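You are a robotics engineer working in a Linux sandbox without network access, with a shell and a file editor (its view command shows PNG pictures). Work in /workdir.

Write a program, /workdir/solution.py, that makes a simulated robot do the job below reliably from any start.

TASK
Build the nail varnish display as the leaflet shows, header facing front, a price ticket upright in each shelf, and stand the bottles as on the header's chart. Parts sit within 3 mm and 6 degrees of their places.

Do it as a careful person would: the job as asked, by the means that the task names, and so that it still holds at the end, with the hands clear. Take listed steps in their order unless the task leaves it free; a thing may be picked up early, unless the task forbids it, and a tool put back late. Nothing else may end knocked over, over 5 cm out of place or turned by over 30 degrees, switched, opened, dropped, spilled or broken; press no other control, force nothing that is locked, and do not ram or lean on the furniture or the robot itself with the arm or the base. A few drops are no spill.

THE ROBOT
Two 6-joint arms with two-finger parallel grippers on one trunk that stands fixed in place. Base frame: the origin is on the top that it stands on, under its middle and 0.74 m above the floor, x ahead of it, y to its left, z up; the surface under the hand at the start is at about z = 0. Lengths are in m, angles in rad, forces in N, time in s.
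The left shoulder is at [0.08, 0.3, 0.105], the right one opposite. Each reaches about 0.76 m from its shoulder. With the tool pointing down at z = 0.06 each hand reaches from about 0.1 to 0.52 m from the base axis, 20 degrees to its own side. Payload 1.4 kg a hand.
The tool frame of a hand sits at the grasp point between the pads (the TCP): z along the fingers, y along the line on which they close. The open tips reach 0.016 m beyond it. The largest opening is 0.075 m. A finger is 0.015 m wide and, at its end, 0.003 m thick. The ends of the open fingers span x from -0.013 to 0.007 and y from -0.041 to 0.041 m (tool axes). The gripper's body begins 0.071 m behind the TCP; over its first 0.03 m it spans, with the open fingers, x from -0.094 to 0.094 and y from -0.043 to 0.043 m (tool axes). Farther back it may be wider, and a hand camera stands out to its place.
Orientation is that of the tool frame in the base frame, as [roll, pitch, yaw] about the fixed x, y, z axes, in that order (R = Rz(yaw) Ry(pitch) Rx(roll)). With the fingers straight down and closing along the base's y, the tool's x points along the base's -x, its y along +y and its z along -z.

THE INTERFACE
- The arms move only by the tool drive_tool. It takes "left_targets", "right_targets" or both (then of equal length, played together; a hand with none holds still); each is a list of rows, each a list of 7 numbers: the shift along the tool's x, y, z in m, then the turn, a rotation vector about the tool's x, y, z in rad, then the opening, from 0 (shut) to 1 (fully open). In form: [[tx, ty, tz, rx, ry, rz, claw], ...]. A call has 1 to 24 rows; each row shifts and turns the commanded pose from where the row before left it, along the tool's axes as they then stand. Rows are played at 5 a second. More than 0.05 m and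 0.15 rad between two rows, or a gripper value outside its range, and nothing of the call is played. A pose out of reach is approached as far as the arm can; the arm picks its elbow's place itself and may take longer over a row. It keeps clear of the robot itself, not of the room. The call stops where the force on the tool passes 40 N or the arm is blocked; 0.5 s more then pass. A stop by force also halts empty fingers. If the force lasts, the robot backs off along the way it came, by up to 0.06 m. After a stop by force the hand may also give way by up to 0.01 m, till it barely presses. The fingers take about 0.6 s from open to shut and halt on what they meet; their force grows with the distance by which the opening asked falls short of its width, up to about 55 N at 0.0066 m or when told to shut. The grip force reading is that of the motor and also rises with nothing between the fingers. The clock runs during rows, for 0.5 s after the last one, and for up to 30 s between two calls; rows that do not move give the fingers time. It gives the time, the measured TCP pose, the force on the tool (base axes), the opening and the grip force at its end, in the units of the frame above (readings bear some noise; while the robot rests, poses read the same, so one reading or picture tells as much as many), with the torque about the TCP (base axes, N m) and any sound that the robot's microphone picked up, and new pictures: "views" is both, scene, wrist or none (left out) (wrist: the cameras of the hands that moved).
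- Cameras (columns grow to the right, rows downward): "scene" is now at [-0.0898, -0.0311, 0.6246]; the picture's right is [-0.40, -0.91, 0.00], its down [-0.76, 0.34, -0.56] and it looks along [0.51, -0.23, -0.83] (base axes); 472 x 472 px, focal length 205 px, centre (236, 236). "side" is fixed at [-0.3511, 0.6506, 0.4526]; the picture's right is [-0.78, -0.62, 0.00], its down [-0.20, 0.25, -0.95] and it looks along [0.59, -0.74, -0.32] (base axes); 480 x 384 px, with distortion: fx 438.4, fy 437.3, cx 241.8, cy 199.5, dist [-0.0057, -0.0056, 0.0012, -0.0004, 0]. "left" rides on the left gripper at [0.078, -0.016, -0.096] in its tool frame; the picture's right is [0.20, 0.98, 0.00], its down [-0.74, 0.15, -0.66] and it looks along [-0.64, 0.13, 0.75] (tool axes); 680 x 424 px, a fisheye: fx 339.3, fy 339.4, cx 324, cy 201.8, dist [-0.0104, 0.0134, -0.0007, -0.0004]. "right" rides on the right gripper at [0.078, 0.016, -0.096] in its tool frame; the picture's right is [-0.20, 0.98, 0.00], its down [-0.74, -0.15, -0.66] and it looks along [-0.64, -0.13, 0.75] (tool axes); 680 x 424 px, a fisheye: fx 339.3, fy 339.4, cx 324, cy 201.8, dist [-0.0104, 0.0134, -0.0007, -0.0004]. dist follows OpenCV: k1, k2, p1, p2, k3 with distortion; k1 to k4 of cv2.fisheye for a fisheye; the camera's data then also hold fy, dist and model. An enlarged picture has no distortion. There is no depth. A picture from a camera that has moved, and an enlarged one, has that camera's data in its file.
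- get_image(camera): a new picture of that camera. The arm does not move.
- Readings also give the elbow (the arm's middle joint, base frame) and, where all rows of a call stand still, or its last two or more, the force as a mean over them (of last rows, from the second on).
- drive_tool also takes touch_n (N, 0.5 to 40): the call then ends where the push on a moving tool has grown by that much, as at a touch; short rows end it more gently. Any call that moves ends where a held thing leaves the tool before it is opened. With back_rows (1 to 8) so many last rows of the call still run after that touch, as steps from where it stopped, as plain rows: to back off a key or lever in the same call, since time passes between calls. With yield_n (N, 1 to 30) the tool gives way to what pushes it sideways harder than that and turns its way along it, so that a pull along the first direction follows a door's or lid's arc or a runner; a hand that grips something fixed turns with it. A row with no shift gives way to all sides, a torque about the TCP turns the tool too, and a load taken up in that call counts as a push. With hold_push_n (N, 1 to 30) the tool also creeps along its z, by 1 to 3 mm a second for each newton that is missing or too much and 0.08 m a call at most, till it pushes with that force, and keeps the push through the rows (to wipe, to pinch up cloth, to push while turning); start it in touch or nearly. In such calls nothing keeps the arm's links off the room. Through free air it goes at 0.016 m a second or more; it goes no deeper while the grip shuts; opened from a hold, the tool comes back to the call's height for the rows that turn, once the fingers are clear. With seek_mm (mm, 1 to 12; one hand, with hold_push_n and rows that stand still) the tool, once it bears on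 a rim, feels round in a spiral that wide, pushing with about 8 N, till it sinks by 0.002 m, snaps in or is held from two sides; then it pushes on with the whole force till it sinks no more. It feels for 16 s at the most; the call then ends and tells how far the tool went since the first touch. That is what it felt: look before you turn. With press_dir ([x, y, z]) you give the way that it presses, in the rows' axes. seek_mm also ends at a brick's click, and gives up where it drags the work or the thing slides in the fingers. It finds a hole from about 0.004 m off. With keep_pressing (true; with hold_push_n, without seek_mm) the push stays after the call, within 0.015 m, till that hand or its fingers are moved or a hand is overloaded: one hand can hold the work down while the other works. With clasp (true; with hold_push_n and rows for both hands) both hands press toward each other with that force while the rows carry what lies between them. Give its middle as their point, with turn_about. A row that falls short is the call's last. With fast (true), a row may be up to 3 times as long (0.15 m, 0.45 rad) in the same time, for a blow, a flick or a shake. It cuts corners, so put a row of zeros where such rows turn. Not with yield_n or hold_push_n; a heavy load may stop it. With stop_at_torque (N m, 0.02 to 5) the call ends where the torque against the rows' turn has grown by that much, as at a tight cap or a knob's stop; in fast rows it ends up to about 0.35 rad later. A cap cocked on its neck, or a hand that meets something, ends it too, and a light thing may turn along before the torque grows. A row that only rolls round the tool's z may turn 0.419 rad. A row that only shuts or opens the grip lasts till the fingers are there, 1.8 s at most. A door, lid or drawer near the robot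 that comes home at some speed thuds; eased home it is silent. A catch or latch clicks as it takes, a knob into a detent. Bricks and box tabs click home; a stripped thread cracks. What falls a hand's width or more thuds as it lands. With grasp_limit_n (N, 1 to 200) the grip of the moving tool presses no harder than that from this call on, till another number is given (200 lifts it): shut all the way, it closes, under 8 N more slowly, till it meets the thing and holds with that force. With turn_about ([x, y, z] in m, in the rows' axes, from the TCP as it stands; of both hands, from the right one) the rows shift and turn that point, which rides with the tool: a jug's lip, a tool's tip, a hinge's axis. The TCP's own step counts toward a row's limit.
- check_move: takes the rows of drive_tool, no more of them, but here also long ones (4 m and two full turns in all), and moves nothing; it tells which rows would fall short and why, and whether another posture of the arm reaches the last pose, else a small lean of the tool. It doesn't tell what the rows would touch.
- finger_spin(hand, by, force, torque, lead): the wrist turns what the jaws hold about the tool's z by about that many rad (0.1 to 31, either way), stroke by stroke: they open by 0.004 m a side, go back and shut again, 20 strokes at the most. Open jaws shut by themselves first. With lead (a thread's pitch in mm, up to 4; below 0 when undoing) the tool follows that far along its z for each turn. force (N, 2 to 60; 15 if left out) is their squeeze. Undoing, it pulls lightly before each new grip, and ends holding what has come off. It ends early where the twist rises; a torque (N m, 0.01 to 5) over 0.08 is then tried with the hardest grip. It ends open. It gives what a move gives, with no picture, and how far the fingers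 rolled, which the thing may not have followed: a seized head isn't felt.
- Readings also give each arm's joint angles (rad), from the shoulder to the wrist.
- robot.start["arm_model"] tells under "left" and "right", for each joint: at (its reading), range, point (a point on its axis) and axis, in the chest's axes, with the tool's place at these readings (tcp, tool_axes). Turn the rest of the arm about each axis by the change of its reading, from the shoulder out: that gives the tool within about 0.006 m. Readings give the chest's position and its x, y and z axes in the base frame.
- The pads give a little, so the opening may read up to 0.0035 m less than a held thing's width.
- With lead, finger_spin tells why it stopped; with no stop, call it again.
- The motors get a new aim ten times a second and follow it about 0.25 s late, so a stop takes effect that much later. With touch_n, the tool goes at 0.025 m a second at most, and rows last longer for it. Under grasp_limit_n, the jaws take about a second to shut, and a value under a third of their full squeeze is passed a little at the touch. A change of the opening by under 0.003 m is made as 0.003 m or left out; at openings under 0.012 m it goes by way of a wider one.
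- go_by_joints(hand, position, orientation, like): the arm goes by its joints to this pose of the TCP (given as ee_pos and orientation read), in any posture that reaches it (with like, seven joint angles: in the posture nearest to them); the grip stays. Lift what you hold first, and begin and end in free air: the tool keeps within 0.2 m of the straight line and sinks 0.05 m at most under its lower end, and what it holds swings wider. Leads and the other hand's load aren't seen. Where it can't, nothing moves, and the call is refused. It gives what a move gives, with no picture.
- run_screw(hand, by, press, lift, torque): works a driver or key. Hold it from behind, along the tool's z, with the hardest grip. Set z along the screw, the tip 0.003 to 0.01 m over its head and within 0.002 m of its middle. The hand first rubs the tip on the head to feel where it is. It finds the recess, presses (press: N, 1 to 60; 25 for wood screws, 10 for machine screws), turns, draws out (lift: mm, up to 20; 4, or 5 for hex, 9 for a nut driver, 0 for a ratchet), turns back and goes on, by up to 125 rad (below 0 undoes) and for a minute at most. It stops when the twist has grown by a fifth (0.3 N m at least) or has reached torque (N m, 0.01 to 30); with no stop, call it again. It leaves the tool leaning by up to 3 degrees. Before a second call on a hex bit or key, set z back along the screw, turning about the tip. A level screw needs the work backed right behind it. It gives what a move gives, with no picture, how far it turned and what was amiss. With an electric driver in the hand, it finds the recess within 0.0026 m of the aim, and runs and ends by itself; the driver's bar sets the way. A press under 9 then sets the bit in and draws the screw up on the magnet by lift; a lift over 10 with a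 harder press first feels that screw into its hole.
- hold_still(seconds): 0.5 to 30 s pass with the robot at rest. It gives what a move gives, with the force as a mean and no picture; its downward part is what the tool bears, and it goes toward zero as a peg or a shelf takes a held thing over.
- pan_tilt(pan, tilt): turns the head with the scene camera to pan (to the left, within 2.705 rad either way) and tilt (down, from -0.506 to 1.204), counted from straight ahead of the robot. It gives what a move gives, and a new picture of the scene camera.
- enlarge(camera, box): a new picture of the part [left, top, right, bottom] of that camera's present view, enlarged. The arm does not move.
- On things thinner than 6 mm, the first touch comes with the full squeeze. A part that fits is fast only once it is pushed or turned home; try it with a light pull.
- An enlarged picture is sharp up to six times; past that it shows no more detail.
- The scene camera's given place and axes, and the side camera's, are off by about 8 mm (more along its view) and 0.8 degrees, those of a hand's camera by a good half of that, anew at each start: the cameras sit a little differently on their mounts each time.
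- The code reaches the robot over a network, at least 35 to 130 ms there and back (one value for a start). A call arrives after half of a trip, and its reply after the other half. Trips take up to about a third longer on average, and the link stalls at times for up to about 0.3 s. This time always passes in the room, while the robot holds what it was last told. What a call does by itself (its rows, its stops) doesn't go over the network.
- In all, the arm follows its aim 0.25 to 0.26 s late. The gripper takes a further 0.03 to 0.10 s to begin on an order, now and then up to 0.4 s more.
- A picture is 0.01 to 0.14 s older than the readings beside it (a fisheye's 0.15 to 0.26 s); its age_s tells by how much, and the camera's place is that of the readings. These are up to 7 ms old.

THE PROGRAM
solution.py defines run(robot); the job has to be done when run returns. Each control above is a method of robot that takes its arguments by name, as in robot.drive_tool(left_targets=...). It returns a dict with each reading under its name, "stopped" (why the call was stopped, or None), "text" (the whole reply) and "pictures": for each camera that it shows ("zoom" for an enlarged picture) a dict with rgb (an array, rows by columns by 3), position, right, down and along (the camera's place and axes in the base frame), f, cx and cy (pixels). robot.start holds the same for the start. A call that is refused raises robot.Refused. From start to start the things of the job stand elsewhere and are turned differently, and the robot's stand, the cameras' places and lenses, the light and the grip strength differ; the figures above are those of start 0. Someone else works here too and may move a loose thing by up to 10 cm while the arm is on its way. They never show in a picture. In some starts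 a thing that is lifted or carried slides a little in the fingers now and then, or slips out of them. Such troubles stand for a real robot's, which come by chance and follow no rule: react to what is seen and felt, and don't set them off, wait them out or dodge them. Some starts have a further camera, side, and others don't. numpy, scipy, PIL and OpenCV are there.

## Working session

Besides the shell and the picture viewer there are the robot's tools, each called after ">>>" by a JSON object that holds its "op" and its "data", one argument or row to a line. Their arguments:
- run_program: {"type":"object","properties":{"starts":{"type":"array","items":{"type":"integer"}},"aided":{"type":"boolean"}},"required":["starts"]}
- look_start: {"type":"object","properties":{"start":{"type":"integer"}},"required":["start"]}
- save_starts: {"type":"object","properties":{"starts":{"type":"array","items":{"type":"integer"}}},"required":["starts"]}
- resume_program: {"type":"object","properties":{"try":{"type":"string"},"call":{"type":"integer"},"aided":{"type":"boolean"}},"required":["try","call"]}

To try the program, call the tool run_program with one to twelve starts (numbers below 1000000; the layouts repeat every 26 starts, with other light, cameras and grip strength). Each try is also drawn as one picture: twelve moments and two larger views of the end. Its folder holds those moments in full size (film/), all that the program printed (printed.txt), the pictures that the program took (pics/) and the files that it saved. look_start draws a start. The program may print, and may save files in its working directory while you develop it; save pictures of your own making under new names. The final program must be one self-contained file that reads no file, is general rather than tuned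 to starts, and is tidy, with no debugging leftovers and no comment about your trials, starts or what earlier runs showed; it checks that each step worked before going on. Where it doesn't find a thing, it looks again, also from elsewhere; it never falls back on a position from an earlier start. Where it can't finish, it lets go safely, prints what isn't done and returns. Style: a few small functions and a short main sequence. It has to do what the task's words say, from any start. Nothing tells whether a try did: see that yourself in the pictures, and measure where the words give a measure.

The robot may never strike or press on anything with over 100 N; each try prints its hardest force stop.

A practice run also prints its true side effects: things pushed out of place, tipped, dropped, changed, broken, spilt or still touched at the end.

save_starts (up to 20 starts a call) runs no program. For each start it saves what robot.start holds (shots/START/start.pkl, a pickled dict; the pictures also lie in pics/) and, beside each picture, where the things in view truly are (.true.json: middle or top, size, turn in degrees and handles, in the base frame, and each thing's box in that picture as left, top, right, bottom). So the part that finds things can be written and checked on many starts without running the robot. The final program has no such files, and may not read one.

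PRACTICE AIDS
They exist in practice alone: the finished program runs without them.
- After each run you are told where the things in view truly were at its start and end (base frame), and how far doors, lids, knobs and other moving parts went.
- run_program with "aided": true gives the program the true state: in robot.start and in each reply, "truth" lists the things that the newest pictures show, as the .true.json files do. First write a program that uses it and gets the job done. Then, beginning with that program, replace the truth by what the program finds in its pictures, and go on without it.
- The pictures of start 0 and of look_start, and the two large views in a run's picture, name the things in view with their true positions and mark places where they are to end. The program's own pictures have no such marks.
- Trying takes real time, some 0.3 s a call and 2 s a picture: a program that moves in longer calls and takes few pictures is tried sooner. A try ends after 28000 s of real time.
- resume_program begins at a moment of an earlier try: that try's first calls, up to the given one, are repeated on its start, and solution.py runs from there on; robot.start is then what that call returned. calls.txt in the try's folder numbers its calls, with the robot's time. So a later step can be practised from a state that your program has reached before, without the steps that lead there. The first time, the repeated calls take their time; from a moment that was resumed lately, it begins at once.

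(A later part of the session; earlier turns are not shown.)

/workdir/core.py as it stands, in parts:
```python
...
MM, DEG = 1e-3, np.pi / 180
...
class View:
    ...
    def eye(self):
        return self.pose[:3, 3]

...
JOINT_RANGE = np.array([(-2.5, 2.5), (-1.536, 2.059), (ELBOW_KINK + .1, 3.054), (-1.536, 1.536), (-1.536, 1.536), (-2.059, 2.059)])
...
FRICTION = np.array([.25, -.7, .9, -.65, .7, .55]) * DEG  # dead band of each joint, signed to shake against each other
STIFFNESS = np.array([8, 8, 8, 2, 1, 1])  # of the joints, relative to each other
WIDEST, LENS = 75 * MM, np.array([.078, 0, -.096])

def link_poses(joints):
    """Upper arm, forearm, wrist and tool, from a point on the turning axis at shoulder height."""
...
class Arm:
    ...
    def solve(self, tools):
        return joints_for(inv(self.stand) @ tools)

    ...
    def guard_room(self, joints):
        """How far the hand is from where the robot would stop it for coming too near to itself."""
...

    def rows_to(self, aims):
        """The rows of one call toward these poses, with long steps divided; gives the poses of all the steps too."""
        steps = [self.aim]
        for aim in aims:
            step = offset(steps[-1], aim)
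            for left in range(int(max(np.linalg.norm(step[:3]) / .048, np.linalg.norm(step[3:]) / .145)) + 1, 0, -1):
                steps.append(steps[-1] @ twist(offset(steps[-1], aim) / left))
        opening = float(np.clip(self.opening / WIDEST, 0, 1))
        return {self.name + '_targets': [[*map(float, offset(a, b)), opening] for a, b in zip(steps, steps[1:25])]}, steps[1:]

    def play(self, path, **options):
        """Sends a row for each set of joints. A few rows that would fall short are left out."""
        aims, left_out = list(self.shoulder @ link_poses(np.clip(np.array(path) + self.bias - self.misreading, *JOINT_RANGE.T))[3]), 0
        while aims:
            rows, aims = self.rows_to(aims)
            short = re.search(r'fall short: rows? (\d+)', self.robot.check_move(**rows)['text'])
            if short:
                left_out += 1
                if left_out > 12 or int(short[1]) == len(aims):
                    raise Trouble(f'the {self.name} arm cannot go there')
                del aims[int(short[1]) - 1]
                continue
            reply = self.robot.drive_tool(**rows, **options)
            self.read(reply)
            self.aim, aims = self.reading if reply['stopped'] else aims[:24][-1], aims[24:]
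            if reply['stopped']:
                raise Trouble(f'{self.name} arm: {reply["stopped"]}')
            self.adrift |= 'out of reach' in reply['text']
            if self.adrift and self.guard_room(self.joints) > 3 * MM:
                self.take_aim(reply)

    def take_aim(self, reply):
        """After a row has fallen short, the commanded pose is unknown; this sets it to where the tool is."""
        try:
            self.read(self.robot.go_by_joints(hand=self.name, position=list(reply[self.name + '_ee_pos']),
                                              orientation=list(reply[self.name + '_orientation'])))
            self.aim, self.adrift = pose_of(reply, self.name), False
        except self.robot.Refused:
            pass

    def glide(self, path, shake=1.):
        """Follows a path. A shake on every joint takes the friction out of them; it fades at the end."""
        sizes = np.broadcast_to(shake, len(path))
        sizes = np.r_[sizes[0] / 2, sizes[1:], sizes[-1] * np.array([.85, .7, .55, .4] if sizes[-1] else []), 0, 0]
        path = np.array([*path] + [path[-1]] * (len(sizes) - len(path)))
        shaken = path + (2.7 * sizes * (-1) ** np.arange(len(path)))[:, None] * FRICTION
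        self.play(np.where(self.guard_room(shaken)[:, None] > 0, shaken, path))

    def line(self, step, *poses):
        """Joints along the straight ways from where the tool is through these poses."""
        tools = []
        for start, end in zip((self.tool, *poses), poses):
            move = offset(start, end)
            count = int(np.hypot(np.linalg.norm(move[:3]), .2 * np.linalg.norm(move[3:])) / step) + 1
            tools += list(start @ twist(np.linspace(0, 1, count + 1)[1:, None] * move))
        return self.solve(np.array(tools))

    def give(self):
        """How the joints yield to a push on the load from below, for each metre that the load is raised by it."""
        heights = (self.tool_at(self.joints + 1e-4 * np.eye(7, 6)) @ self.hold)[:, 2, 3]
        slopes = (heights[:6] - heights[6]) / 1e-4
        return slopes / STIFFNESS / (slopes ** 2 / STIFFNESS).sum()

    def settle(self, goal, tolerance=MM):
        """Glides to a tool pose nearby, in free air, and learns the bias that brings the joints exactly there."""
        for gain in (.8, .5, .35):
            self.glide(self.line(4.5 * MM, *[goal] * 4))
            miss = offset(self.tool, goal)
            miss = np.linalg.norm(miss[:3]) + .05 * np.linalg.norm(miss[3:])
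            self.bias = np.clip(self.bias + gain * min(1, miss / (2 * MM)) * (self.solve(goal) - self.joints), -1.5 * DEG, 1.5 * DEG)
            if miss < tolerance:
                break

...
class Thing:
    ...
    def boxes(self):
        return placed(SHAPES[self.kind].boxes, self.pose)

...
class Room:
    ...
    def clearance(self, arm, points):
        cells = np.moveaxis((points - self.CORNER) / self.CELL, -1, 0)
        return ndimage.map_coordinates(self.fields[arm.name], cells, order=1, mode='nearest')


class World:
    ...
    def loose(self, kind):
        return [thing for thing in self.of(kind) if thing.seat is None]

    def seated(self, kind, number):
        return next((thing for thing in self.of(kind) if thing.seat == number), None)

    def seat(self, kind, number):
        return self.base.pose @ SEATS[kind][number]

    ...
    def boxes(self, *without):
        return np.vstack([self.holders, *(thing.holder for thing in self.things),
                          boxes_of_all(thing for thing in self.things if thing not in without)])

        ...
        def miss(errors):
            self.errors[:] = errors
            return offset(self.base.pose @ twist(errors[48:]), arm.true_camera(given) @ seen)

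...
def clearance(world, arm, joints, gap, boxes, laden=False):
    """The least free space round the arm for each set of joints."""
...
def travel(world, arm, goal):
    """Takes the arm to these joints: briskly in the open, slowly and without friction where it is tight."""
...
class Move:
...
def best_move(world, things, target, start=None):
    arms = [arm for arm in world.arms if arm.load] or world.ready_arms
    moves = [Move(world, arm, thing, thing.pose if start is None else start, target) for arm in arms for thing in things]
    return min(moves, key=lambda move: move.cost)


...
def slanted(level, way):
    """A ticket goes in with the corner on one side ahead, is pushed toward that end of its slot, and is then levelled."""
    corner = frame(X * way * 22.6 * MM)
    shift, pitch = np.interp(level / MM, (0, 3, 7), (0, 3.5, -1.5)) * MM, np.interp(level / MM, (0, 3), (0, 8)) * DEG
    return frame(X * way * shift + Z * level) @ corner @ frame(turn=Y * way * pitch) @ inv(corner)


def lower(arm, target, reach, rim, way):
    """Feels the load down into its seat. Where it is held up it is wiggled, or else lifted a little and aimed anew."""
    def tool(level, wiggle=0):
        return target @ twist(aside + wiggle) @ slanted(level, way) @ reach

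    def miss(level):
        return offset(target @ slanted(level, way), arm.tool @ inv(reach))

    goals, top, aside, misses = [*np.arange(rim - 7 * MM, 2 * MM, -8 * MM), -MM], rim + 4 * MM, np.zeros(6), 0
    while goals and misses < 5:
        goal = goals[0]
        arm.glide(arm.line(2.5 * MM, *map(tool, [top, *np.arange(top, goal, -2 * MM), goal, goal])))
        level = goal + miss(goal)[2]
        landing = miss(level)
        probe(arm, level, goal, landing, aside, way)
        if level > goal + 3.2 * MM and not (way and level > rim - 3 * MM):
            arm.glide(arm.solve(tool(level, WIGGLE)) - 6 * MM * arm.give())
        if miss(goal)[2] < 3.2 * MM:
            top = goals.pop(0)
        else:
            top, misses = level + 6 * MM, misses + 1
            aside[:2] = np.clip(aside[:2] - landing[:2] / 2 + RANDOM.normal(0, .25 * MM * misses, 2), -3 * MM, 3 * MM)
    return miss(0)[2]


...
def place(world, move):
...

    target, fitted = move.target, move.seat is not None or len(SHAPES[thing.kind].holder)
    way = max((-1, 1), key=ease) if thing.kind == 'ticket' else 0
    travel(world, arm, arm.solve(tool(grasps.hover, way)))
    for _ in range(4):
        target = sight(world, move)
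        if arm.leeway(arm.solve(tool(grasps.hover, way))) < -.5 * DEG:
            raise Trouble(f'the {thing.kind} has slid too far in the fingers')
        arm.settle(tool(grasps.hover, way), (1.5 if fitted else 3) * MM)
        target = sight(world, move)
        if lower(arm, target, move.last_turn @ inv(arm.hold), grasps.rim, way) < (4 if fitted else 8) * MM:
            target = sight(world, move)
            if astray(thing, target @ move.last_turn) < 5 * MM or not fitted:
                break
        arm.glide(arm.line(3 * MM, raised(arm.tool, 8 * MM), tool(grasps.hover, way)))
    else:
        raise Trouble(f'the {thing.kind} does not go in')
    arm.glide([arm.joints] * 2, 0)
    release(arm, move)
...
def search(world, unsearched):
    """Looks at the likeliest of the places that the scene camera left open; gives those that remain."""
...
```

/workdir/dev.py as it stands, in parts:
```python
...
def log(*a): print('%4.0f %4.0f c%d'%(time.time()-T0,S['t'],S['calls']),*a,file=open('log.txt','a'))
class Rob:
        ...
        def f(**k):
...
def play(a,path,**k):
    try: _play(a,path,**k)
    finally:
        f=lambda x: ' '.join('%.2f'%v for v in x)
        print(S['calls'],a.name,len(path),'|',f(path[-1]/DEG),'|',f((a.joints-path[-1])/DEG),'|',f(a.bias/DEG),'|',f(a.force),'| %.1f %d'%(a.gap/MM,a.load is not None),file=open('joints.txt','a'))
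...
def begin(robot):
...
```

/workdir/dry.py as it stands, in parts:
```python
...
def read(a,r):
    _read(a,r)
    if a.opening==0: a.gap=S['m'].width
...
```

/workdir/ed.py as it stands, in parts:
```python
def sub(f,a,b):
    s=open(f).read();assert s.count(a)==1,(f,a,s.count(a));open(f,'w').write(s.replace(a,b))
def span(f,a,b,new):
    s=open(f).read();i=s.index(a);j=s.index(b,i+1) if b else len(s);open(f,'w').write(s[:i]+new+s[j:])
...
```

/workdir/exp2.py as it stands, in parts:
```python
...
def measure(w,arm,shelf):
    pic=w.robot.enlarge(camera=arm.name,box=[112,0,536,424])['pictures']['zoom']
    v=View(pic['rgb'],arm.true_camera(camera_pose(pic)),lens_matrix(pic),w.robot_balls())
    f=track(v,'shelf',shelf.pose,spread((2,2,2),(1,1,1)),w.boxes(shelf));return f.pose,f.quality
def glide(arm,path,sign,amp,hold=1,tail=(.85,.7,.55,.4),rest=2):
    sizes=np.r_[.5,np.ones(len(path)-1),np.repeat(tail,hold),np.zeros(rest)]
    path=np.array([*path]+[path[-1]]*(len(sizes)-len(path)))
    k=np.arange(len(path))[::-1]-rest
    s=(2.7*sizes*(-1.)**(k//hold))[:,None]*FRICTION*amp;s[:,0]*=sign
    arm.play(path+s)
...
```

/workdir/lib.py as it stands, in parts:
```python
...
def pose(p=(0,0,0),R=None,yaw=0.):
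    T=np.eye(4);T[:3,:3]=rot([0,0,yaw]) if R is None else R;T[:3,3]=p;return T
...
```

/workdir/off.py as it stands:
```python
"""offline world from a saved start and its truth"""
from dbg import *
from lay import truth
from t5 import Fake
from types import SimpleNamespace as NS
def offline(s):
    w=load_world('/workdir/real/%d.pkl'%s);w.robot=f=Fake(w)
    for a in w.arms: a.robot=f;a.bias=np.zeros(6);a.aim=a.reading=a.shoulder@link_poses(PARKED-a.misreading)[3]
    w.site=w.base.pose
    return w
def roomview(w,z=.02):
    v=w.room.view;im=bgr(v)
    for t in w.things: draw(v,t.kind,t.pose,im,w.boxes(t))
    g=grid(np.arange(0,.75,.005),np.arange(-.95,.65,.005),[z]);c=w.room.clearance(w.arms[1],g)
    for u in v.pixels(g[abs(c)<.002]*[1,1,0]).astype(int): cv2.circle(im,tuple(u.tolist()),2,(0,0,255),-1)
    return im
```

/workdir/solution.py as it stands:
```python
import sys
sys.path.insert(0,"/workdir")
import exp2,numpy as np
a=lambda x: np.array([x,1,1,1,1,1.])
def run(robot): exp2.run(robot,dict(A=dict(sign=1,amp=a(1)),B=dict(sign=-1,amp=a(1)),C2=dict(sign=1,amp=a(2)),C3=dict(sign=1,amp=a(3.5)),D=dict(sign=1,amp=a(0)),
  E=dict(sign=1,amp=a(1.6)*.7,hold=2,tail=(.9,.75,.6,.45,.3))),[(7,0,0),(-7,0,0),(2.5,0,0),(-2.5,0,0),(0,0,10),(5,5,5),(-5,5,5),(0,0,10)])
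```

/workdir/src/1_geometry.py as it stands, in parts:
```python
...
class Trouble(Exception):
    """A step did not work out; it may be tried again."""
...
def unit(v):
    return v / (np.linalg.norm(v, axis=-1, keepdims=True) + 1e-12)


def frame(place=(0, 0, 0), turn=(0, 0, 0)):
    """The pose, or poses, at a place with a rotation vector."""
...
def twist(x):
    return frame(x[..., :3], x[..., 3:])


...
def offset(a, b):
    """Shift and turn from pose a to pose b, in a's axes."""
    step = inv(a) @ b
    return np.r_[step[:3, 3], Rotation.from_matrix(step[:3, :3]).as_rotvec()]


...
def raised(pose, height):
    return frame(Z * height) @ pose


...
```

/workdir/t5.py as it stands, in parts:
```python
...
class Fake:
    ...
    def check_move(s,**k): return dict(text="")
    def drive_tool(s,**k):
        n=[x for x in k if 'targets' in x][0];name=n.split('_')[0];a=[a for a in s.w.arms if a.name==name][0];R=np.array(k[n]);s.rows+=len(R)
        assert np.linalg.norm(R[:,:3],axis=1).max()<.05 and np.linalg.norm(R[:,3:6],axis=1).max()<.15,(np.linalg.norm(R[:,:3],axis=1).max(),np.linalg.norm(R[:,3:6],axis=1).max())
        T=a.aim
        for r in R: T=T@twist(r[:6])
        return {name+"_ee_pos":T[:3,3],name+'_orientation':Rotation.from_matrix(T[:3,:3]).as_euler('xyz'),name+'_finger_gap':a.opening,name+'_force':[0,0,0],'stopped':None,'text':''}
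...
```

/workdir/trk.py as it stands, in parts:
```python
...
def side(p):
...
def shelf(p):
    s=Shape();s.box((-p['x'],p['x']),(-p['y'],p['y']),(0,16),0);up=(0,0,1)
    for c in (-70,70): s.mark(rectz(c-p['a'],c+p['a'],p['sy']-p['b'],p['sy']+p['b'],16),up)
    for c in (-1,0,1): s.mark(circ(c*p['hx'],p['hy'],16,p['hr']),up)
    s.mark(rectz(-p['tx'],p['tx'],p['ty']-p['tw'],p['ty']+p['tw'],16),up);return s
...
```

```bash
cd /workdir && cat src/3_vision.py; cat ed.py build.py sumr.py; cat resume.txt
```

```text
# ---------------------------------------------------------------- vision

TINTS = {'pink': (305, 368, .12, .75), 'purple': (250, 305, .2, 1), 'yellow': (44, 70, .5, 1), 'white': (0, 360, 0, .3),
         'any': (0, 360, 0, 1)}


class View:
    """A pinhole picture with its camera's pose, and the balls of the robot that may hide things in it."""

    def __init__(self, image, pose, lens, balls):
        self.image = cv2.GaussianBlur(image.astype(np.float32), (0, 0), .7)
        self.pose, self.focal, self.centre, self.balls = pose, lens[0, 0], lens[:2, 2], balls
        self.size, self.maps = np.array(image.shape[1::-1]), {}

    @property
    def eye(self):
        return self.pose[:3, 3]

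    def pixels(self, points):
        local = (points - self.eye) @ self.pose[:3, :3]
        return self.focal * local[..., :2] / np.maximum(local[..., 2:], 1e-4) + self.centre

    def shows(self, points):
        pixels = self.pixels(points)
        return ((pixels > 3) & (pixels < self.size - 4)).all(-1)

    def sees(self, points, boxes):
        seen = self.shows(points)
        seen[seen] = ~behind_boxes(self.eye, points[seen], boxes, .7 * MM) & ~behind_balls(self.eye, points[seen], self.balls, 1.5 * MM)
        return seen

    def colours(self, pixels):
        spots = pixels.reshape(len(pixels), -1, 2).astype(np.float32)
        found = cv2.remap(self.image, spots, None, cv2.INTER_LINEAR, borderMode=cv2.BORDER_REPLICATE)
        return found.reshape(pixels.shape[:-1] + (3,))

    def look_up(self, table, pixels, shrink=1, layer=0):
        x, y = (np.clip((pixels[..., k] + .5) / shrink, 0, table.shape[2 - k] - 1).astype(int) for k in (0, 1))
        return table[layer, y, x]

    def tinted(self, tint, points):
        """Whether the picture has this tint at, or right beside, the points."""
        if tint not in self.maps:
            hue, saturation, value = cv2.split(cv2.cvtColor(self.image, cv2.COLOR_RGB2HSV))
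            low, high, pale, deep = TINTS[tint]
            mask = ((hue - low) % 360 <= high - low) & (saturation >= pale) & (saturation <= deep) & (value > 25)
            self.maps[tint] = np.pad(ndimage.maximum_filter(mask, 5)[1:-1, 1:-1], 1)[None]
        return self.look_up(self.maps[tint], self.pixels(points))

    def edginess(self, shrink):
        """For eight directions, how strong an edge runs that way at each pixel of the shrunken picture."""
        if shrink not in self.maps:
            small = cv2.resize(self.image, None, fx=1 / shrink, fy=1 / shrink, interpolation=cv2.INTER_AREA)
            dx, dy = cv2.Sobel(small, -1, 1, 0) / 8, cv2.Sobel(small, -1, 0, 1) / 8
            xx, xy, yy = (dx * dx).sum(-1), (dx * dy).sum(-1), (dy * dy).sum(-1)
            strength, layers = np.sqrt(xx + yy), []
            for sin, cos in ((np.sin(a), np.cos(a)) for a in np.arange(8) * np.pi / 8):
                share = (xx * sin ** 2 - 2 * xy * sin * cos + yy * cos ** 2) / (xx + yy + 1e-6)
                layers.append(np.pad(cv2.GaussianBlur(share ** 3 * strength / (strength + 8), (0, 0), 1)[1:-1, 1:-1], 1))
            self.maps[shrink] = np.array(layers, np.float32)
        return self.maps[shrink]


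def facing(view, kind, poses):
    """Bottles are turned about their axis to face the camera; other parts stay as they are."""
    if kind != 'bottle':
        return poses
    eye = inv(poses) @ np.r_[view.eye, 1]
    return poses @ frame(turn=Z * np.arctan2(eye[..., :1], -eye[..., 1:2]))


def seen_edges(view, shape, pose, boxes):
    """Points and directions, in the part's axes, of the edges in view, and their share of those that face the camera."""
    points, along, face, other_face, rounding = np.split(shape.edges, [3, 6, 9, 12], 1)
    eye = apply(inv(pose), view.eye)
    sight = unit(eye - points)
    a, b = (face * sight).sum(1), (other_face * sight).sum(1)
    outward = unit(np.cross(along, sight))
    outward *= np.sign((outward * (face + other_face)).sum(1))[:, None]
    points = points + rounding * (np.where((a * b < 0)[:, None], outward, unit(face + other_face)) - face - other_face)
    turned_to = (np.maximum(a, b) > .05) & ((a == b) | ~behind_boxes(eye, points, shape.boxes, -.4 * MM))
    seen = np.flatnonzero(turned_to)[view.sees(apply(pose, points[turned_to]), boxes)]
    return points[seen], along[seen], len(seen) / max(1, turned_to.sum())


def edge_scores(view, points, along, poses, step, faces=None):
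    """How well edges lie on the picture's edges at each pose, with a tolerance of about half a step."""
    depth = max((poses[:, :3, 3].mean(0) - view.eye) @ view.pose[:3, 2], distance(poses, view.pose).mean() / 2)
    shrink = int(np.clip(round(.6 * step * view.focal / depth), 1, 8))
    scores = []
    for some in np.array_split(poses, len(poses) // 2000 + 1):
        pixels = view.pixels(apply(some, points))
        run = view.pixels(apply(some, points + along * MM)) - pixels
        layer = np.round(np.arctan2(run[..., 1], run[..., 0]) * 8 / np.pi).astype(int) % 8
        found = view.look_up(view.edginess(shrink), pixels, shrink, layer)
        if faces is not None:
            sight = (inv(some) @ np.r_[view.eye, 1])[:, None, :3] - points
            found = found * (np.maximum((sight * faces[:, :3]).sum(-1), (sight * faces[:, 3:]).sum(-1)) > 0)
        scores.append(found.mean(1))
    return np.concatenate(scores)


def edge_offsets(view, pixels, normals, reach):
    """Places and weights of the picture's edges along each normal."""
    steps = np.arange(-reach - 2, reach + 3)
    sideways = np.array([-1.5, 0, 1.5])[:, None] * (normals[:, ::-1] * [-1, 1])[:, None, None]
    patch = view.colours(pixels[:, None, None] + steps[:, None, None] * normals[:, None, None] + sideways)
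    slope = np.linalg.norm((patch[:, 2:] - patch[:, :-2]).mean(2), axis=-1) / 2
    askew = np.linalg.norm(patch[:, 2:-2, 2] - patch[:, 2:-2, 0], axis=-1) / 3
    a, b, c = slope[:, :-2], slope[:, 1:-1], slope[:, 2:]
    peak = (b > a) & (b >= c) & (b > 1)
    weights = peak * b / (b + 2.5) * b ** 2 / (b ** 2 + 6 * askew ** 2 + 1e-6)
    return steps[2:-2] + peak * .5 * (a - c) / np.minimum(a - 2 * b + c, -1e-6), weights


class Fit:
    """A part's pose pulled from a start onto the picture's edges, and toward a guess that has the given covariance.

    It tells how well the edges match, what share of them is seen, and whether the part would be in plain view.
    Its merit also counts how many edges it accounts for.
    """

    def __init__(self, view, kind, start, guess, covariance, boxes):
        self.pose, self.quality, self.merit, self.seen, self.plain, shape = start, 0, 0, 0, False, SHAPES[kind]
        points, along, share = seen_edges(view, shape, start, boxes)
        if len(points) < 12:
            return
        prior, rows = 4 * np.linalg.inv(covariance), np.arange(len(points))
        for width in (3, 2, 1.5, 1, 1):
            world = apply(self.pose, points)
            pixels = view.pixels(world)
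            normals = unit(view.pixels(apply(self.pose, points + along * 1e-4)) - pixels)[:, ::-1] * [1, -1]
            places, weights = edge_offsets(view, pixels, normals, int(2.5 * width) + 2)
            local = (world - view.eye) @ view.pose[:3, :3]
            pull = view.focal / local[:, 2:] * np.c_[normals, -(normals * local[:, :2]).sum(1) / local[:, 2]]
            pull = pull @ view.pose[:3, :3].T @ self.pose[:3, :3]
            jacobian, drift, step = np.c_[pull, np.cross(points, pull)], offset(guess, self.pose), np.zeros(6)
            for _ in range(4):
                match = weights * np.exp(-.5 * ((places - (jacobian @ step)[:, None]) / width) ** 2)
                best = match.argmax(1)
                weighted = jacobian.T * match[rows, best] / width ** 2
                step = np.linalg.solve(weighted @ jacobian + prior, weighted @ places[rows, best] - prior @ drift)
            self.pose = self.pose @ twist(step)
        spots = apply(self.pose, shape.tinted)
        tinted = view.tinted(shape.tint, spots[view.sees(spots, boxes)])
        self.quality = match[rows, best].mean() / shape.crisp * min(1, (tinted.sum() + 2) / (.85 * len(tinted) + 2))
        self.seen, self.merit = share, self.quality * len(points) ** .4
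        self.plain = share > .5 and breadth(view.eye, kind, start) > .3 and local[:, 2].mean() / view.focal < 1.15 * MM
        self.covariance = 4 * np.linalg.inv(weighted @ jacobian + prior)


def best_apart(poses, scores, count, apart):
    """The best poses, none of which lies like a better one."""
    marks = np.c_[poses[:, :3, 3], poses[:, :3, 0] * 40 * MM]
    scores, chosen = scores.copy(), []
    while len(chosen) < count and scores.max() > 0:
        chosen.append(scores.argmax())
        scores[np.linalg.norm(marks - marks[chosen[-1]], axis=1) < apart] = 0
    return poses[chosen]


def track(view, kind, guess, covariance, boxes):
    """The best fit among poses that are drawn ever more closely round the guess."""
    turned_back = inv(facing(view, kind, guess)) @ guess
    guess, covariance = guess @ inv(turned_back), restated(covariance, turned_back)
    points, along, _ = seen_edges(view, SHAPES[kind], guess, boxes)
    starts = [guess]
    if len(points) >= 12:
        thin, root = len(points) // 120 + 1, np.linalg.cholesky(covariance)
        step = np.sqrt(np.trace(covariance[:3, :3]) + np.trace(covariance[3:, 3:]) * (points ** 2).sum(1).mean()) / 4
        draws = np.zeros((30, 6))
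        for scale in .4 ** np.arange(1 + max(0, np.log(step / MM) / np.log(2.5))):
            draws = np.repeat(draws, int(30 + 120 * scale * min(1, step / (8 * MM))), 0)
            draws += scale * RANDOM.normal(size=draws.shape) @ root.T
            scores = edge_scores(view, points[::thin], along[::thin], guess @ twist(draws), step * scale)
            draws = draws[np.argsort(-scores)[:30]]
        starts += list(best_apart(guess @ twist(draws), np.arange(30., 0, -1), 4, MM))
    fits = [Fit(view, kind, start, guess, covariance, boxes) for start in starts]
    drifts = [offset(guess, fit.pose) for fit in fits]
    best = fits[np.argmax([fit.quality - .004 * drift @ np.linalg.solve(covariance, drift) for fit, drift in zip(fits, drifts)])]
    best.pose = best.pose @ turned_back
    return best


def spread(shifts, turns):
    """A covariance from deviations in mm and degrees."""
    return np.diag(np.r_[np.multiply(shifts, MM), np.multiply(turns, DEG)] ** 2)


def resting_spread(kind):
    leans = {'side': (1, 2), 'header': (2, 1), 'ticket': (4, 1)}.get(kind, (.7, .7))
    return spread((4, 4, 2), (*leans, .01 if kind == 'bottle' else 2))


def breadth(eye, kind, poses):
    """How large a part looks from the eye, as a share of its largest face: little where it is seen edge-on."""
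    size = np.ptp(SHAPES[kind].edges[:, :3], axis=0)
    return abs(unit((inv(poses) @ np.r_[eye, 1])[..., :3] - Z * size[2] / 2)) @ (size.min() / size)


def detect(view, kind, boxes, places):
    """Fits, best first, of parts of one kind that rest at any of the places, turned any way."""
    shape, poses = SHAPES[kind], []
    places = places + Z * rest_height(kind)
    places = places[box_distance(places, boxes) > 8 * MM]
    for yaw in [0] if kind == 'bottle' else np.arange(0, 360, 4) * DEG:
        turned = apply(frame(turn=Z * yaw), shape.tinted)
        left = places[view.tinted(shape.tint, places + turned[0])]
        left = left[view.tinted(shape.tint, left[:, None] + turned).mean(1) > .8]
        poses.append(frame(left, Z * yaw))
    poses = np.concatenate(poses)
    for count, keep in ((25, 3000), (200, 1000)):
        if not len(poses):
            return []
        poses = facing(view, kind, poses)
        edges = shape.edges[::len(shape.edges) // count + 1]
        scores = edge_scores(view, edges[:, :3], edges[:, 3:6], poses, 3 * MM * (2 if count < 50 else 1), edges[:, 6:12])
        scores *= breadth(view.eye, kind, poses) ** .15
        best = np.argsort(-scores)[:keep]
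        poses, scores = poses[best], scores[best]
    fits = []
    for pose in best_apart(poses, scores, 6 + 3 * COUNTS[kind], 9 * MM):
        hidden_by = np.vstack([boxes, placed(shape.holder, pose)])
        fits.append(track(view, kind, pose, resting_spread(kind) / 4, hidden_by))
    return sorted(fits, key=lambda fit: -fit.quality * breadth(view.eye, kind, fit.pose) ** .15)


def sub(f,a,b):
    s=open(f).read();assert s.count(a)==1,(f,a,s.count(a));open(f,'w').write(s.replace(a,b))
def span(f,a,b,new):
    s=open(f).read();i=s.index(a);j=s.index(b,i+1) if b else len(s);open(f,'w').write(s[:i]+new+s[j:])
import glob
G,PA,V,A,W,P,K,J=sorted(glob.glob('/workdir/src/*.py'))
import glob,sys
src=''.join(open(f).read() for f in sorted(glob.glob('/workdir/src/*.py'))).rstrip()+'\n'
open('/workdir/core.py','w').write(src)
if len(sys.argv)>1: open('/workdir/solution.py','w').write(src)
"""short summary of runs: python3 sumr.py 024"""
import sys,glob,re,collections
for d in sorted(glob.glob('/workdir/runs/%s_*'%sys.argv[1]),key=lambda d:int(d.split('start')[-1])%26):
    try: L=open(d+'/log.txt').read().splitlines()
    except FileNotFoundError: print(d,'no log');continue
    s=int(d.split('start')[-1]);last=[l for l in L if re.match(r' *\d+ +\d+ c',l)][-1].split()
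    low=collections.defaultdict(list);k=None;ev=[]
    for l in L:
        p=l.split()
        if len(p)<4: continue
        if p[3]=='MOVE':
            k=p[4][:2]
            if p[5]=='None': ev.append('%s aside-%s'%(p[2],p[4]))
        if p[3]=='lower': low[k].append(p[6]+('' if float(p[4])<4 else '!'))
        if p[3] in('TROUBLE','PRINT','CRASH','STOPPED') or 'LOST' in l or p[3]=='TEXT' and 'stopped' not in l: ev.append(p[2]+' '+(' '.join(p[3:])[:70] if 'LOST' not in l else l[l.index('LOST'):]).replace('TROUBLE in','T').replace('the ',''))
    print('== %d (L%d) real %s sim %s'%(s,s%26,last[0],last[1]),' '.join('%s:%s'%(k,','.join(v)) for k,v in low.items()))
    n=int(sys.argv[2]) if len(sys.argv)>2 else 6
    for e in ev if len(ev)<=n else ev[:n-2]+['... %d more'%(len(ev)-n)]+ev[-2:]: print('    ',e)
runs/030_start205/w498.pkl 1
runs/030_start185/w392.pkl 1
```

```bash
cd /workdir && cat exp2.py; python3 sumr.py 030 4; ls runs | tail -12; cat runs/035*/log.txt | cut -c1-170 | head -60
```

```text
from dev import *
def measure(w,arm,shelf):
    pic=w.robot.enlarge(camera=arm.name,box=[112,0,536,424])['pictures']['zoom']
    v=View(pic['rgb'],arm.true_camera(camera_pose(pic)),lens_matrix(pic),w.robot_balls())
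    f=track(v,'shelf',shelf.pose,spread((2,2,2),(1,1,1)),w.boxes(shelf));return f.pose,f.quality
def glide(arm,path,sign,amp,hold=1,tail=(.85,.7,.55,.4),rest=2):
    sizes=np.r_[.5,np.ones(len(path)-1),np.repeat(tail,hold),np.zeros(rest)]
    path=np.array([*path]+[path[-1]]*(len(sizes)-len(path)))
    k=np.arange(len(path))[::-1]-rest
    s=(2.7*sizes*(-1.)**(k//hold))[:,None]*FRICTION*amp;s[:,0]*=sign
    arm.play(path+s)
def run(robot,variants,moves):
    w,_=begin(robot);S['w']=w;arm=w.arms[1];shelf=w.seated('shelf',1)
    m=best_move(w,w.loose('ticket'),w.seat('ticket',1));goal=raised(w.seat('ticket',1),22*MM)@m.last_turn@m.grasp
    travel(w,arm,arm.solve(goal));arm.settle(goal);shelf.pose,_=measure(w,arm,shelf);q=arm.solve(goal)
    radial=unit((goal-arm.shoulder)[:3,3]*[1,1,0]);tang=np.cross(Z,radial);B=np.array([tang,radial,Z]);log('r',np.linalg.norm((goal-arm.shoulder)[:2,3]),q/DEG)
    for name,kw in variants.items():
        out=[]
        for d in moves:
            away=frame(np.array(d)*MM@B)@goal
            glide(arm,arm.line(2.5*MM,away,away),**kw);glide(arm,arm.line(2.5*MM,goal,goal,goal),**kw)
            p,qq=measure(w,arm,shelf);true=shelf.pose@inv(p)@arm.tool
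            out.append(np.r_[B@(arm.tool-goal)[:3,3],B@(true-goal)[:3,3],B@(true-arm.tool)[:3,3]]/MM)
        o=np.array(out);f=lambda x:' '.join('%5.1f'%v for v in x)
        log(name,'\n  enc t',f(o[:,0]),'\n  gap t',f(o[:,6]),'\n  tru t',f(o[:,3]),'\n  sd enc',f(o[:,:3].std(0)),'true',f(o[:,3:6].std(0)),'gap',f(o[:,6:].std(0)))
== 184 (L2) real 1926 sim 1384 sh:4,4,4,4 si:6,6 he:6 ti:4,4,4 bo:4,8,4,4,4,4,4,4,4
     c106 aside-shelf
     c144 aside-base
     c537 T grab fingers missed ticket
== 185 (L3) real 937 sim 660 sh:4,4,4,4 si:12,14
     c100 aside-shelf
     c138 aside-base
     ... 6 more
     c415 T next_move header cannot be brought to its place
     c415 PRINT Not done: header cannot be brought to its place
== 187 (L5) real 794 sim 318 
     c92 aside-base
     c116 aside-bottle
     ... 20 more
     c150 T grab left arm cannot go there
     c150 PRINT Not done: left arm cannot go there
== 188 (L6) real 2181 sim 1672 sh:4,4,4,32,20 si:6,6 he:16 ti:8,10!,6,8 bo:14,4,4,4,10,4,8,10,4,10
     c90 aside-shelf
     c122 aside-base
     ... 2 more
     c804 T place bottle has slid too far in fingers
     c810 T place bottle has slid too far in fingers
== 190 (L8) real 1741 sim 1469 si:6,6 sh:4,4,4 he:38!,38 ti:8,4,6 bo:4,4,16,10,4,4,4,4,4
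     c541 T grab fingers missed ticket
     c562 T grab fingers missed ticket
== 196 (L14) real 409 sim 266 
     c134 T route no free way for right arm
     c134 PRINT Not done: no free way for right arm
== 203 (L21) real 3778 sim 2401 si:28,10 sh:8,8,4 he:6 ti:6,10!,10!,12,14 bo:4,4,8,8,4,4,4,40!,30!,30!,30!,30!,30!,30!,30!,30!,30!,30!,8
     c99 aside-base
     c562 T grab ticket is not where it was
     ... 1 more
     c1307 T place bottle does not go in
     c1493 CRASH if step(world, *details):
== 205 (L23) real 2607 sim 2052 si:6,6 sh:8,14,4 he:6 ti:32!,22,24!,18!,22!,20!,10!,16,10!,40!,14!,10!,26 bo:4,10,4,10,4,8,16,4,10
     c298 T grab fingers missed shelf
     c642 T place ticket does not go in
     c704 T grab ticket is not where it was
     c859 T place ticket does not go in
030_start185
030_start187
030_start188
030_start190
030_start196
030_start203
030_start205
031_start190
032_start190
033_start205
034_start205
035_start205
   0    0 c498 RESUME runs/030_start205/w498.pkl
   8  797 c506   settle 6 2.2 -1.7 4.5 0.6 0.8 -0.1 bias [ 0.4  0.7 -1.3  0.7 -0.   0.3]
   9  797 c507 r 0.4152043235267505 [45.685 32.672 61.841 73.016 -8.053 34.276]
  40  850 c547 A 
  enc t   2.5  -0.5   0.3   0.6   0.4   1.6  -0.2  -0.4 
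  gap t   2.0  -0.5   0.4   0.3   0.6   0.8  -0.3   0.2 
  tru t   4.5  -1.0   0.7   0.9   1.0   2.4  -0.5  -0.2 
  sd enc   1.0   0.3   1.8 true   1.7   0.3   1.9 gap   0.7   0.1   0.1
  72  900 c587 B 
  enc t   2.1  -1.6  -0.1   0.1   0.3   1.4  -0.1   0.2 
  gap t   1.9   0.1   0.7   0.3   0.7   1.5  -0.0   0.1 
  tru t   4.0  -1.5   0.6   0.4   1.0   2.9  -0.2   0.3 
  sd enc   1.0   0.4   2.4 true   1.6   0.4   2.5 gap   0.7   0.1   0.1
 103  953 c627 C2 
  enc t  -0.2   1.1   1.7   1.9   2.5   2.2   2.2   2.3 
  gap t   0.1  -0.5   1.3   1.4  -0.3   0.2   1.0   0.9 
  tru t  -0.1   0.6   3.1   3.2   2.3   2.4   3.2   3.3 
  sd enc   0.8   0.9   1.9 true   1.2   0.9   1.8 gap   0.7   0.2   0.3
 137 1015 c667 C3 
  enc t   1.7   1.1   0.9   0.2   0.8   0.9   0.0   0.4 
  gap t   0.5   1.1   0.4   0.2   0.8  -0.2   0.5   1.5 
  tru t   2.3   2.1   1.4   0.5   1.6   0.7   0.6   1.9 
  sd enc   0.5   1.6   2.0 true   0.7   1.6   2.1 gap   0.5   0.1   0.2
 168 1066 c707 D 
  enc t   1.8  -2.0   0.2  -0.2   0.3   1.9   0.2   0.1 
  gap t   1.9  -0.4  -0.5  -0.5  -0.6   1.6  -0.4  -0.4 
  tru t   3.6  -2.4  -0.3  -0.7  -0.3   3.4  -0.1  -0.3 
  sd enc   1.1   0.6   2.0 true   2.0   0.6   2.1 gap   0.9   0.1   0.1
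 207 1136 c747 E 
  enc t   1.4  -0.6   1.3   0.5   2.3   0.3   2.8   1.2 
  gap t   1.0   0.6  -0.1   1.4   0.6  -0.2   1.3   0.4 
  tru t   2.3   0.1   1.2   1.9   2.9   0.1   4.1   1.6 
  sd enc   1.0   0.5   2.6 true   1.3   0.6   2.7 gap   0.6   0.1   0.2
```

```bash
cd /workdir
cat > exp3.py <<'E'
from exp2 import *
def go(arm,start,goal,exc,n,amp):
    path=arm.line(2*MM,*[start]*(2+n),goal,goal)
    k=len(path)-len(arm.line(2*MM,*[start]*(2+n)))
    e=np.r_[np.ones(len(path)-k-n),np.linspace(1,0,n+1)[1:],np.zeros(k)]
    path[:,0]+=exc*DEG*e
    sizes=np.r_[.5,np.ones(len(path)-1),.85,.7,.55,.4,0,0]
    path=np.array([*path]+[path[-1]]*6)
    s=(2.7*sizes*(-1.)**np.arange(len(path)))[:,None]*FRICTION;s[:,0]*=amp
    arm.play(path+s)
def run(robot):
    w,_=begin(robot);S['w']=w;arm=w.arms[1];shelf=w.seated('shelf',1)
    m=best_move(w,w.loose('ticket'),w.seat('ticket',1));goal=raised(w.seat('ticket',1),14*MM)@m.last_turn@m.grasp
    travel(w,arm,arm.solve(raised(goal,8*MM)));arm.settle(raised(goal,8*MM));shelf.pose,_=measure(w,arm,shelf)
    radial=unit((goal-arm.shoulder)[:3,3]*[1,1,0]);tang=np.cross(Z,radial);B=np.array([tang,radial,Z])
    for name,kw in dict(a=(1.2,3,1),b=(1.2,3,0),c=(2,5,0),d=(2,5,1),e=(2,5,2),f=(-2,5,0),g=(2,2,0),h=(1.5,8,0)).items():
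        out=[]
        for d in [(7,0,6),(-7,0,6),(0,3,6),(2,0,6),(-2,-3,6),(0,0,6),(-4,0,6),(4,0,6)]:
            away=frame(np.array(d)*MM@B)@goal
            arm.glide(arm.line(2.5*MM,away,away));go(arm,raised(goal,6*MM),goal,*kw)
            p,qq=measure(w,arm,shelf);true=shelf.pose@inv(p)@arm.tool
            out.append(np.r_[B@(arm.tool-goal)[:3,3],B@(true-goal)[:3,3],B@(true-arm.tool)[:3,3]]/MM)
        o=np.array(out);f=lambda x:' '.join('%5.1f'%v for v in x)
        log(name,kw,'\n  enc t',f(o[:,0]),'\n  tru t',f(o[:,3]),'\n  tru r',f(o[:,4]),'\n  sd enc',f(o[:,:3].std(0)),'true',f(o[:,3:6].std(0)),'gap',f(o[:,6:].std(0)))
E
printf 'import sys\nsys.path.insert(0,"/workdir")\nfrom exp3 import run\n' > solution.py
```

```text
(no output)
```

>>> {"op": "resume_program", "data": {
  "try": "030_start205",
  "call": 498,
  "aided": true
}}

```text
start 205: the program ran to its end; ended at 1332 s after 333 calls; force stops 0; side effects: none; picture: runs/036_start205/film.png
truly, at the start (base frame, m): black display base middle [0.356, 0.031, 0.013], turned 11.0 degrees; purple stepped side middle [0.422, -0.16, 0.062], turned -102.0 degrees; purple stepped side middle [0.411, -0.215, 0.062], turned -102.0 degrees; white shelf bar middle [0.143, 0.005, 0.008], turned 129.0 degrees; white shelf bar middle [0.245, 0.252, 0.008], turned 81.0 degrees; white shelf bar middle [0.614, 0.059, 0.008], turned -80.0 degrees; pink header card middle [0.49, 0.229, 0.074], turned -91.0 degrees; yellow price ticket middle [0.379, -0.328, 0.023], turned -72.0 degrees; yellow price ticket middle [0.426, -0.313, 0.023], turned -72.0 degrees; yellow price ticket middle [0.474, -0.298, 0.023], turned -72.0 degrees; red nail varnish middle [0.284, -0.26, 0.033],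 turned -93.0 degrees; pink nail varnish middle [0.18, -0.191, 0.033], turned -126.0 degrees; orange nail varnish middle [0.205, -0.398, 0.033], turned 136.0 degrees; yellow nail varnish middle [0.284, -0.114, 0.033], turned 37.0 degrees; green nail varnish middle [0.159, -0.108, 0.033], turned -73.0 degrees; teal nail varnish middle [0.286, -0.317, 0.033], turned -92.0 degrees
truly, at the end (base frame, m): black display base middle [0.356, 0.032, 0.013], turned 11.0 degrees; purple stepped side middle [0.425, 0.045, 0.063], turned 11.0 degrees; purple stepped side middle [0.288, 0.019, 0.063], turned 11.0 degrees; white shelf bar middle [0.367, -0.023, 0.039], turned 11.0 degrees; white shelf bar middle [0.358, 0.022, 0.067], turned 11.0 degrees; white shelf bar middle [0.349, 0.068, 0.095], turned 11.0 degrees; pink header card middle [0.343, 0.1, 0.159], turned 11.0 degrees; yellow price ticket middle [0.351, 0.052, 0.109], turned 11.0 degrees; yellow price ticket middle [0.429, -0.312, 0.023], turned -73.0 degrees; yellow price ticket middle [0.476, -0.297, 0.023], turned -73.0 degrees; red nail varnish middle [0.284, -0.26, 0.033], turned -93.0 degrees; pink nail varnish middle [0.18, -0.191, 0.033], turned -126.0 degrees; orange nail varnish middle [0.205, -0.398, 0.033], turned 136.0 degrees; yellow nail varnish middle [0.284, -0.114, 0.033], turned 37.0 degrees; green nail varnish middle [0.159, -0.108, 0.033], turned -73.0 degrees; purple nail varnish middle [0.295, -0.183, 0.033], turned -92.0 degrees
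```

```bash
cd /workdir; cat runs/036*/log.txt | cut -c1-170
```

```text
   1    0 c498 RESUME runs/030_start205/w498.pkl
  11  797 c506   settle 6 2.2 -1.9 4.2 0.6 0.8 -0.1 bias [ 0.4  0.8 -1.4  0.8 -0.1  0.3]
  61  861 c547 a (1.2, 3, 1) 
  enc t   1.5   2.3   3.2   2.4   2.8   2.0   3.1   1.4 
  tru t   2.9   4.2   3.6   3.7   4.5   3.7   4.9   2.4 
  tru r  -0.9  -0.9  -1.5  -2.4  -1.8  -2.5   0.4  -0.1 
  sd enc   0.6   0.9   1.5 true   0.8   1.0   1.6 gap   0.5   0.1   0.1
 110  924 c587 b (1.2, 3, 0) 
  enc t   2.4   1.3   3.6   4.0   3.4   3.0   3.6   4.2 
  tru t   4.2   2.7   5.9   5.9   5.2   3.7   5.3   6.0 
  tru r  -1.5  -0.4  -2.0  -1.9  -1.4  -2.4  -0.1   1.0 
  sd enc   0.9   0.9   2.2 true   1.1   1.1   2.3 gap   0.4   0.2   0.2
 166  992 c627 c (2, 5, 0) 
  enc t   3.8   2.8   2.9   2.8   3.9   4.9   4.2   4.1 
  tru t   5.6   4.6   5.0   4.6   5.8   6.7   6.1   5.9 
  tru r  -1.2  -3.4  -0.7  -1.6  -1.3  -0.9  -3.1  -0.2 
  sd enc   0.7   1.0   2.1 true   0.7   1.1   2.2 gap   0.1   0.2   0.1
 218 1059 c667 d (2, 5, 1) 
  enc t   2.9   3.1   2.8   2.2   2.6   1.7   2.1   2.5 
  tru t   4.7   4.3   4.5   3.9   4.3   3.5   3.9   3.4 
  tru r  -1.1  -3.8  -3.3  -2.9  -1.9  -0.6  -1.1  -1.6 
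  sd enc   0.4   1.1   2.0 true   0.4   1.1   2.1 gap   0.3   0.1   0.1
 270 1126 c707 e (2, 5, 2) 
  enc t   3.3   2.3   3.0   1.2   2.9   1.1   1.5   2.1 
  tru t   3.2   4.1   4.4   1.6   4.2   1.6   3.1   3.4 
  tru r  -1.3  -2.0  -1.2  -3.1  -2.4   0.6  -0.3   1.4 
  sd enc   0.8   1.4   1.7 true   1.0   1.4   1.7 gap   0.6   0.1   0.1
 318 1193 c747 f (-2, 5, 0) 
  enc t  -0.8  -1.6  -1.2  -1.1  -0.2  -1.5  -1.2  -0.8 
  tru t  -1.4  -2.6  -2.0  -1.7  -0.9  -2.4  -1.9  -1.6 
  tru r  -2.1  -2.1  -1.3  -0.8  -0.9  -1.6  -3.0  -1.9 
  sd enc   0.4   0.7   0.9 true   0.5   0.7   1.0 gap   0.1   0.1   0.1
 363 1257 c787 g (2, 2, 0) 
  enc t   4.6   2.9   2.9   2.6   3.5   3.4   3.9   2.0 
  tru t   6.6   4.6   4.4   4.4   5.2   5.0   5.8   2.8 
  tru r  -2.1  -2.9  -1.5  -0.9  -1.6  -1.8  -1.6  -2.5 
  sd enc   0.8   0.6   1.7 true   1.0   0.6   1.7 gap   0.3   0.2   0.1
 417 1332 c831 h (1.5, 8, 0) 
  enc t   4.0   4.2   3.4   2.7   3.0   3.1   2.8   4.2 
  tru t   5.4   6.0   5.2   4.3   4.6   4.7   4.3   6.1 
  tru r  -1.7  -2.3  -0.9  -0.8  -1.6  -2.0  -1.3  -2.4 
  sd enc   0.6   0.6   1.2 true   0.7   0.6   1.3 gap   0.1   0.1   0.1
```

```bash
cd /workdir && cat > e1.py <<'E'
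from ed import *
sub(A,"STIFFNESS = np.array([8,","SWING = np.outer([1.4, 1.4, 1.4, 1, .6, .2, -.1, -.4, -.4, -.4], np.eye(6)[0]) * DEG  # takes up the first joint's wide play\nSTIFFNESS = np.array([8,")
span(A,"    def rows_to(self, aims):","    def take_aim(",'''    def rows_to(self, aims):
        """The rows toward these poses, with long steps divided, and the pose after each of them."""
        steps = [self.aim]
        for aim in aims:
            step = offset(steps[-1], aim)
            for left in range(int(max(np.linalg.norm(step[:3]) / .048, np.linalg.norm(step[3:]) / .145)) + 1, 0, -1):
                steps.append(steps[-1] @ twist(offset(steps[-1], aim) / left))
        opening = float(np.clip(self.opening / WIDEST, 0, 1))
        return [[*map(float, offset(a, b)), opening] for a, b in zip(steps, steps[1:])], steps[1:]

    def play(self, path, **options):
        """Sends a row for each set of joints, with the shortest call first. A few rows that would fall short are left out."""
        aims, left_out = list(self.shoulder @ link_poses(np.clip(np.array(path) + self.bias - self.misreading, *JOINT_RANGE.T))[3]), 0
        while aims:
            rows, aims = self.rows_to(aims)
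            count = (len(rows) - 1) % MOST_ROWS + 1
            targets = {self.name + '_targets': rows[:count]}
            short = re.search(r'fall short: rows? (\\d+)', self.robot.check_move(**targets)['text'])
            if short:
                left_out += 1
                if left_out > 12 or int(short[1]) == len(aims):
                    raise Trouble(f'the {self.name} arm cannot go there')
                del aims[int(short[1]) - 1]
                continue
            reply = self.robot.drive_tool(**targets, **options)
            self.read(reply)
            self.aim, aims = self.reading if reply['stopped'] else aims[count - 1], aims[count:]
            if reply['stopped']:
                raise Trouble(f'{self.name} arm: {reply["stopped"]}')
            self.adrift |= 'out of reach' in reply['text']
            if self.adrift and self.guard_room(self.joints) > 3 * MM:
                self.take_aim(reply)

''')
sub(A,"WIDEST, LENS = 75 * MM, np.array([.078, 0, -.096])","WIDEST, LENS, MOST_ROWS = 75 * MM, np.array([.078, 0, -.096]), 24")
sub(A,"it fades at the end.\"\"\"","it fades at the end and rests between calls.\"\"\"")
sub(A,"        path = np.array([*path] + [path[-1]] * (len(sizes) - len(path)))\n","        sizes[::-MOST_ROWS] = 0\n        path = np.array([*path] + [path[-1]] * (len(sizes) - len(path)))\n")
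span(A,"    def line(self, step, *poses):","    def give(",'''    def line(self, step, *poses, swing=0):
        """Joints along the straight ways from where the tool is through these poses; at the first, the arm may swing in from a side."""
        legs = []
        for start, end in zip((self.tool, *poses), poses):
            move = offset(start, end)
            count = int(np.hypot(np.linalg.norm(move[:3]), .2 * np.linalg.norm(move[3:])) / step) + 1
            legs.append(self.solve(start @ twist(np.linspace(0, 1, count + 1)[1:, None] * move)))
        return np.vstack(legs[:1] + [legs[0][-1] + swing * SWING] * abs(swing) + legs[1:])

''')
sub(A,"def settle(self, goal, tolerance=MM):","def settle(self, goal, tolerance, swing=0):")
sub(A,"self.glide(self.line(4.5 * MM, *[goal] * 4))","self.glide(self.line(4.5 * MM, *[goal] * 4, swing=swing))")
sub(K,"np.interp(level / MM, (0, 3, 7), (0, 3.5, -1.5))","np.interp(level / MM, (0, 3, 7), (3, 4, -1.5))")
sub(K,"def lower(arm, target, reach, rim, way):","def lower(arm, target, reach, rim, way, swing):")
sub(K,"while goals and misses < 5:","while goals and misses < 4:")
sub(K,"goal, goal])))\n","goal, goal]), swing=swing * int(top > rim)))\n")
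sub(K,"        landing = miss(level)\n","        landing = miss(level) * [way == 0, 1, 1, 1, 1, 1]\n")
sub(K,"    for _ in range(4):\n        target = sight","    swing = max((-1, 1), key=lambda side: clearance(world, arm, arm.aimed + side * SWING[0], arm.gap, world.boxes(thing), True))\n    for _ in range(5):\n        target = sight")
sub(K,"(1.5 if fitted else 3) * MM)","(1.5 if fitted else 3) * MM, swing)")
sub(K,"grasps.rim, way) <","grasps.rim, way, swing) <")
E
python3 e1.py && python3 build.py && printf 'import sys\nsys.path.insert(0,"/workdir")\nfrom dev import *\ndef run(robot): dev_run(robot)\n' > solution.py && printf 'runs/030_start205/w498.pkl 2\nruns/030_start185/w392.pkl 1\n' > resume.txt && python3 - <<'E'
import off,numpy as np
from dbg import *
w=off.offline(23)
a=w.arms[1]
print(clearance(w,a,a.aimed+SWING[0],a.gap,w.boxes(),True))
print(a.line(.004,a.tool,raised(a.tool,.005),swing=-1).shape)
E
```

```text
0.15060784624845167
(13, 6)
```

>>> {"op": "resume_program", "data": {
  "try": "030_start205",
  "call": 498,
  "aided": true
}}

```text
start 205: the program ran to its end; ended at 1883 s after 627 calls; force stops 0; side effects: none; picture: runs/037_start205/film.png
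truly, at the start (base frame, m): black display base middle [0.356, 0.031, 0.013], turned 11.0 degrees; purple stepped side middle [0.422, -0.16, 0.062], turned -102.0 degrees; purple stepped side middle [0.411, -0.215, 0.062], turned -102.0 degrees; white shelf bar middle [0.143, 0.005, 0.008], turned 129.0 degrees; white shelf bar middle [0.245, 0.252, 0.008], turned 81.0 degrees; white shelf bar middle [0.614, 0.059, 0.008], turned -80.0 degrees; pink header card middle [0.49, 0.229, 0.074], turned -91.0 degrees; yellow price ticket middle [0.379, -0.328, 0.023], turned -72.0 degrees; yellow price ticket middle [0.426, -0.313, 0.023], turned -72.0 degrees; yellow price ticket middle [0.474, -0.298, 0.023], turned -72.0 degrees; red nail varnish middle [0.284, -0.26, 0.033], turned -93.0 degrees; pink nail varnish middle [0.18, -0.191, 0.033], turned -126.0 degrees; orange nail varnish middle [0.205, -0.398, 0.033], turned 136.0 degrees; yellow nail varnish middle [0.284, -0.114, 0.033], turned 37.0 degrees; green nail varnish middle [0.159, -0.108, 0.033], turned -73.0 degrees; teal nail varnish middle [0.286, -0.317, 0.033], turned -92.0 degrees
truly, at the end (base frame, m): black display base middle [0.356, 0.031, 0.013], turned 11.0 degrees; purple stepped side middle [0.425, 0.044, 0.063], turned 11.0 degrees; purple stepped side middle [0.287, 0.018, 0.063], turned 11.0 degrees; white shelf bar middle [0.368, -0.025, 0.039], turned 11.0 degrees; white shelf bar middle [0.358, 0.022, 0.067], turned 11.0 degrees; white shelf bar middle [0.35, 0.067, 0.095], turned 11.0 degrees; pink header card middle [0.344, 0.099, 0.159], turned 11.0 degrees; yellow price ticket middle [0.353, 0.051, 0.109], turned 11.0 degrees; yellow price ticket middle [0.361, 0.006, 0.081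], turned 11.0 degrees; yellow price ticket middle [0.371, -0.04, 0.053], turned -169.0 degrees; red nail varnish middle [0.284, -0.26, 0.033], turned -93.0 degrees; pink nail varnish middle [0.18, -0.191, 0.033], turned -126.0 degrees; yellow nail varnish middle [0.284, -0.114, 0.033], turned 37.0 degrees; green nail varnish middle [0.159, -0.108, 0.033], turned -73.0 degrees; teal nail varnish middle [0.286, -0.317, 0.033], turned -92.0 degrees; purple nail varnish middle [0.295, -0.183, 0.033], turned -92.0 degrees
```

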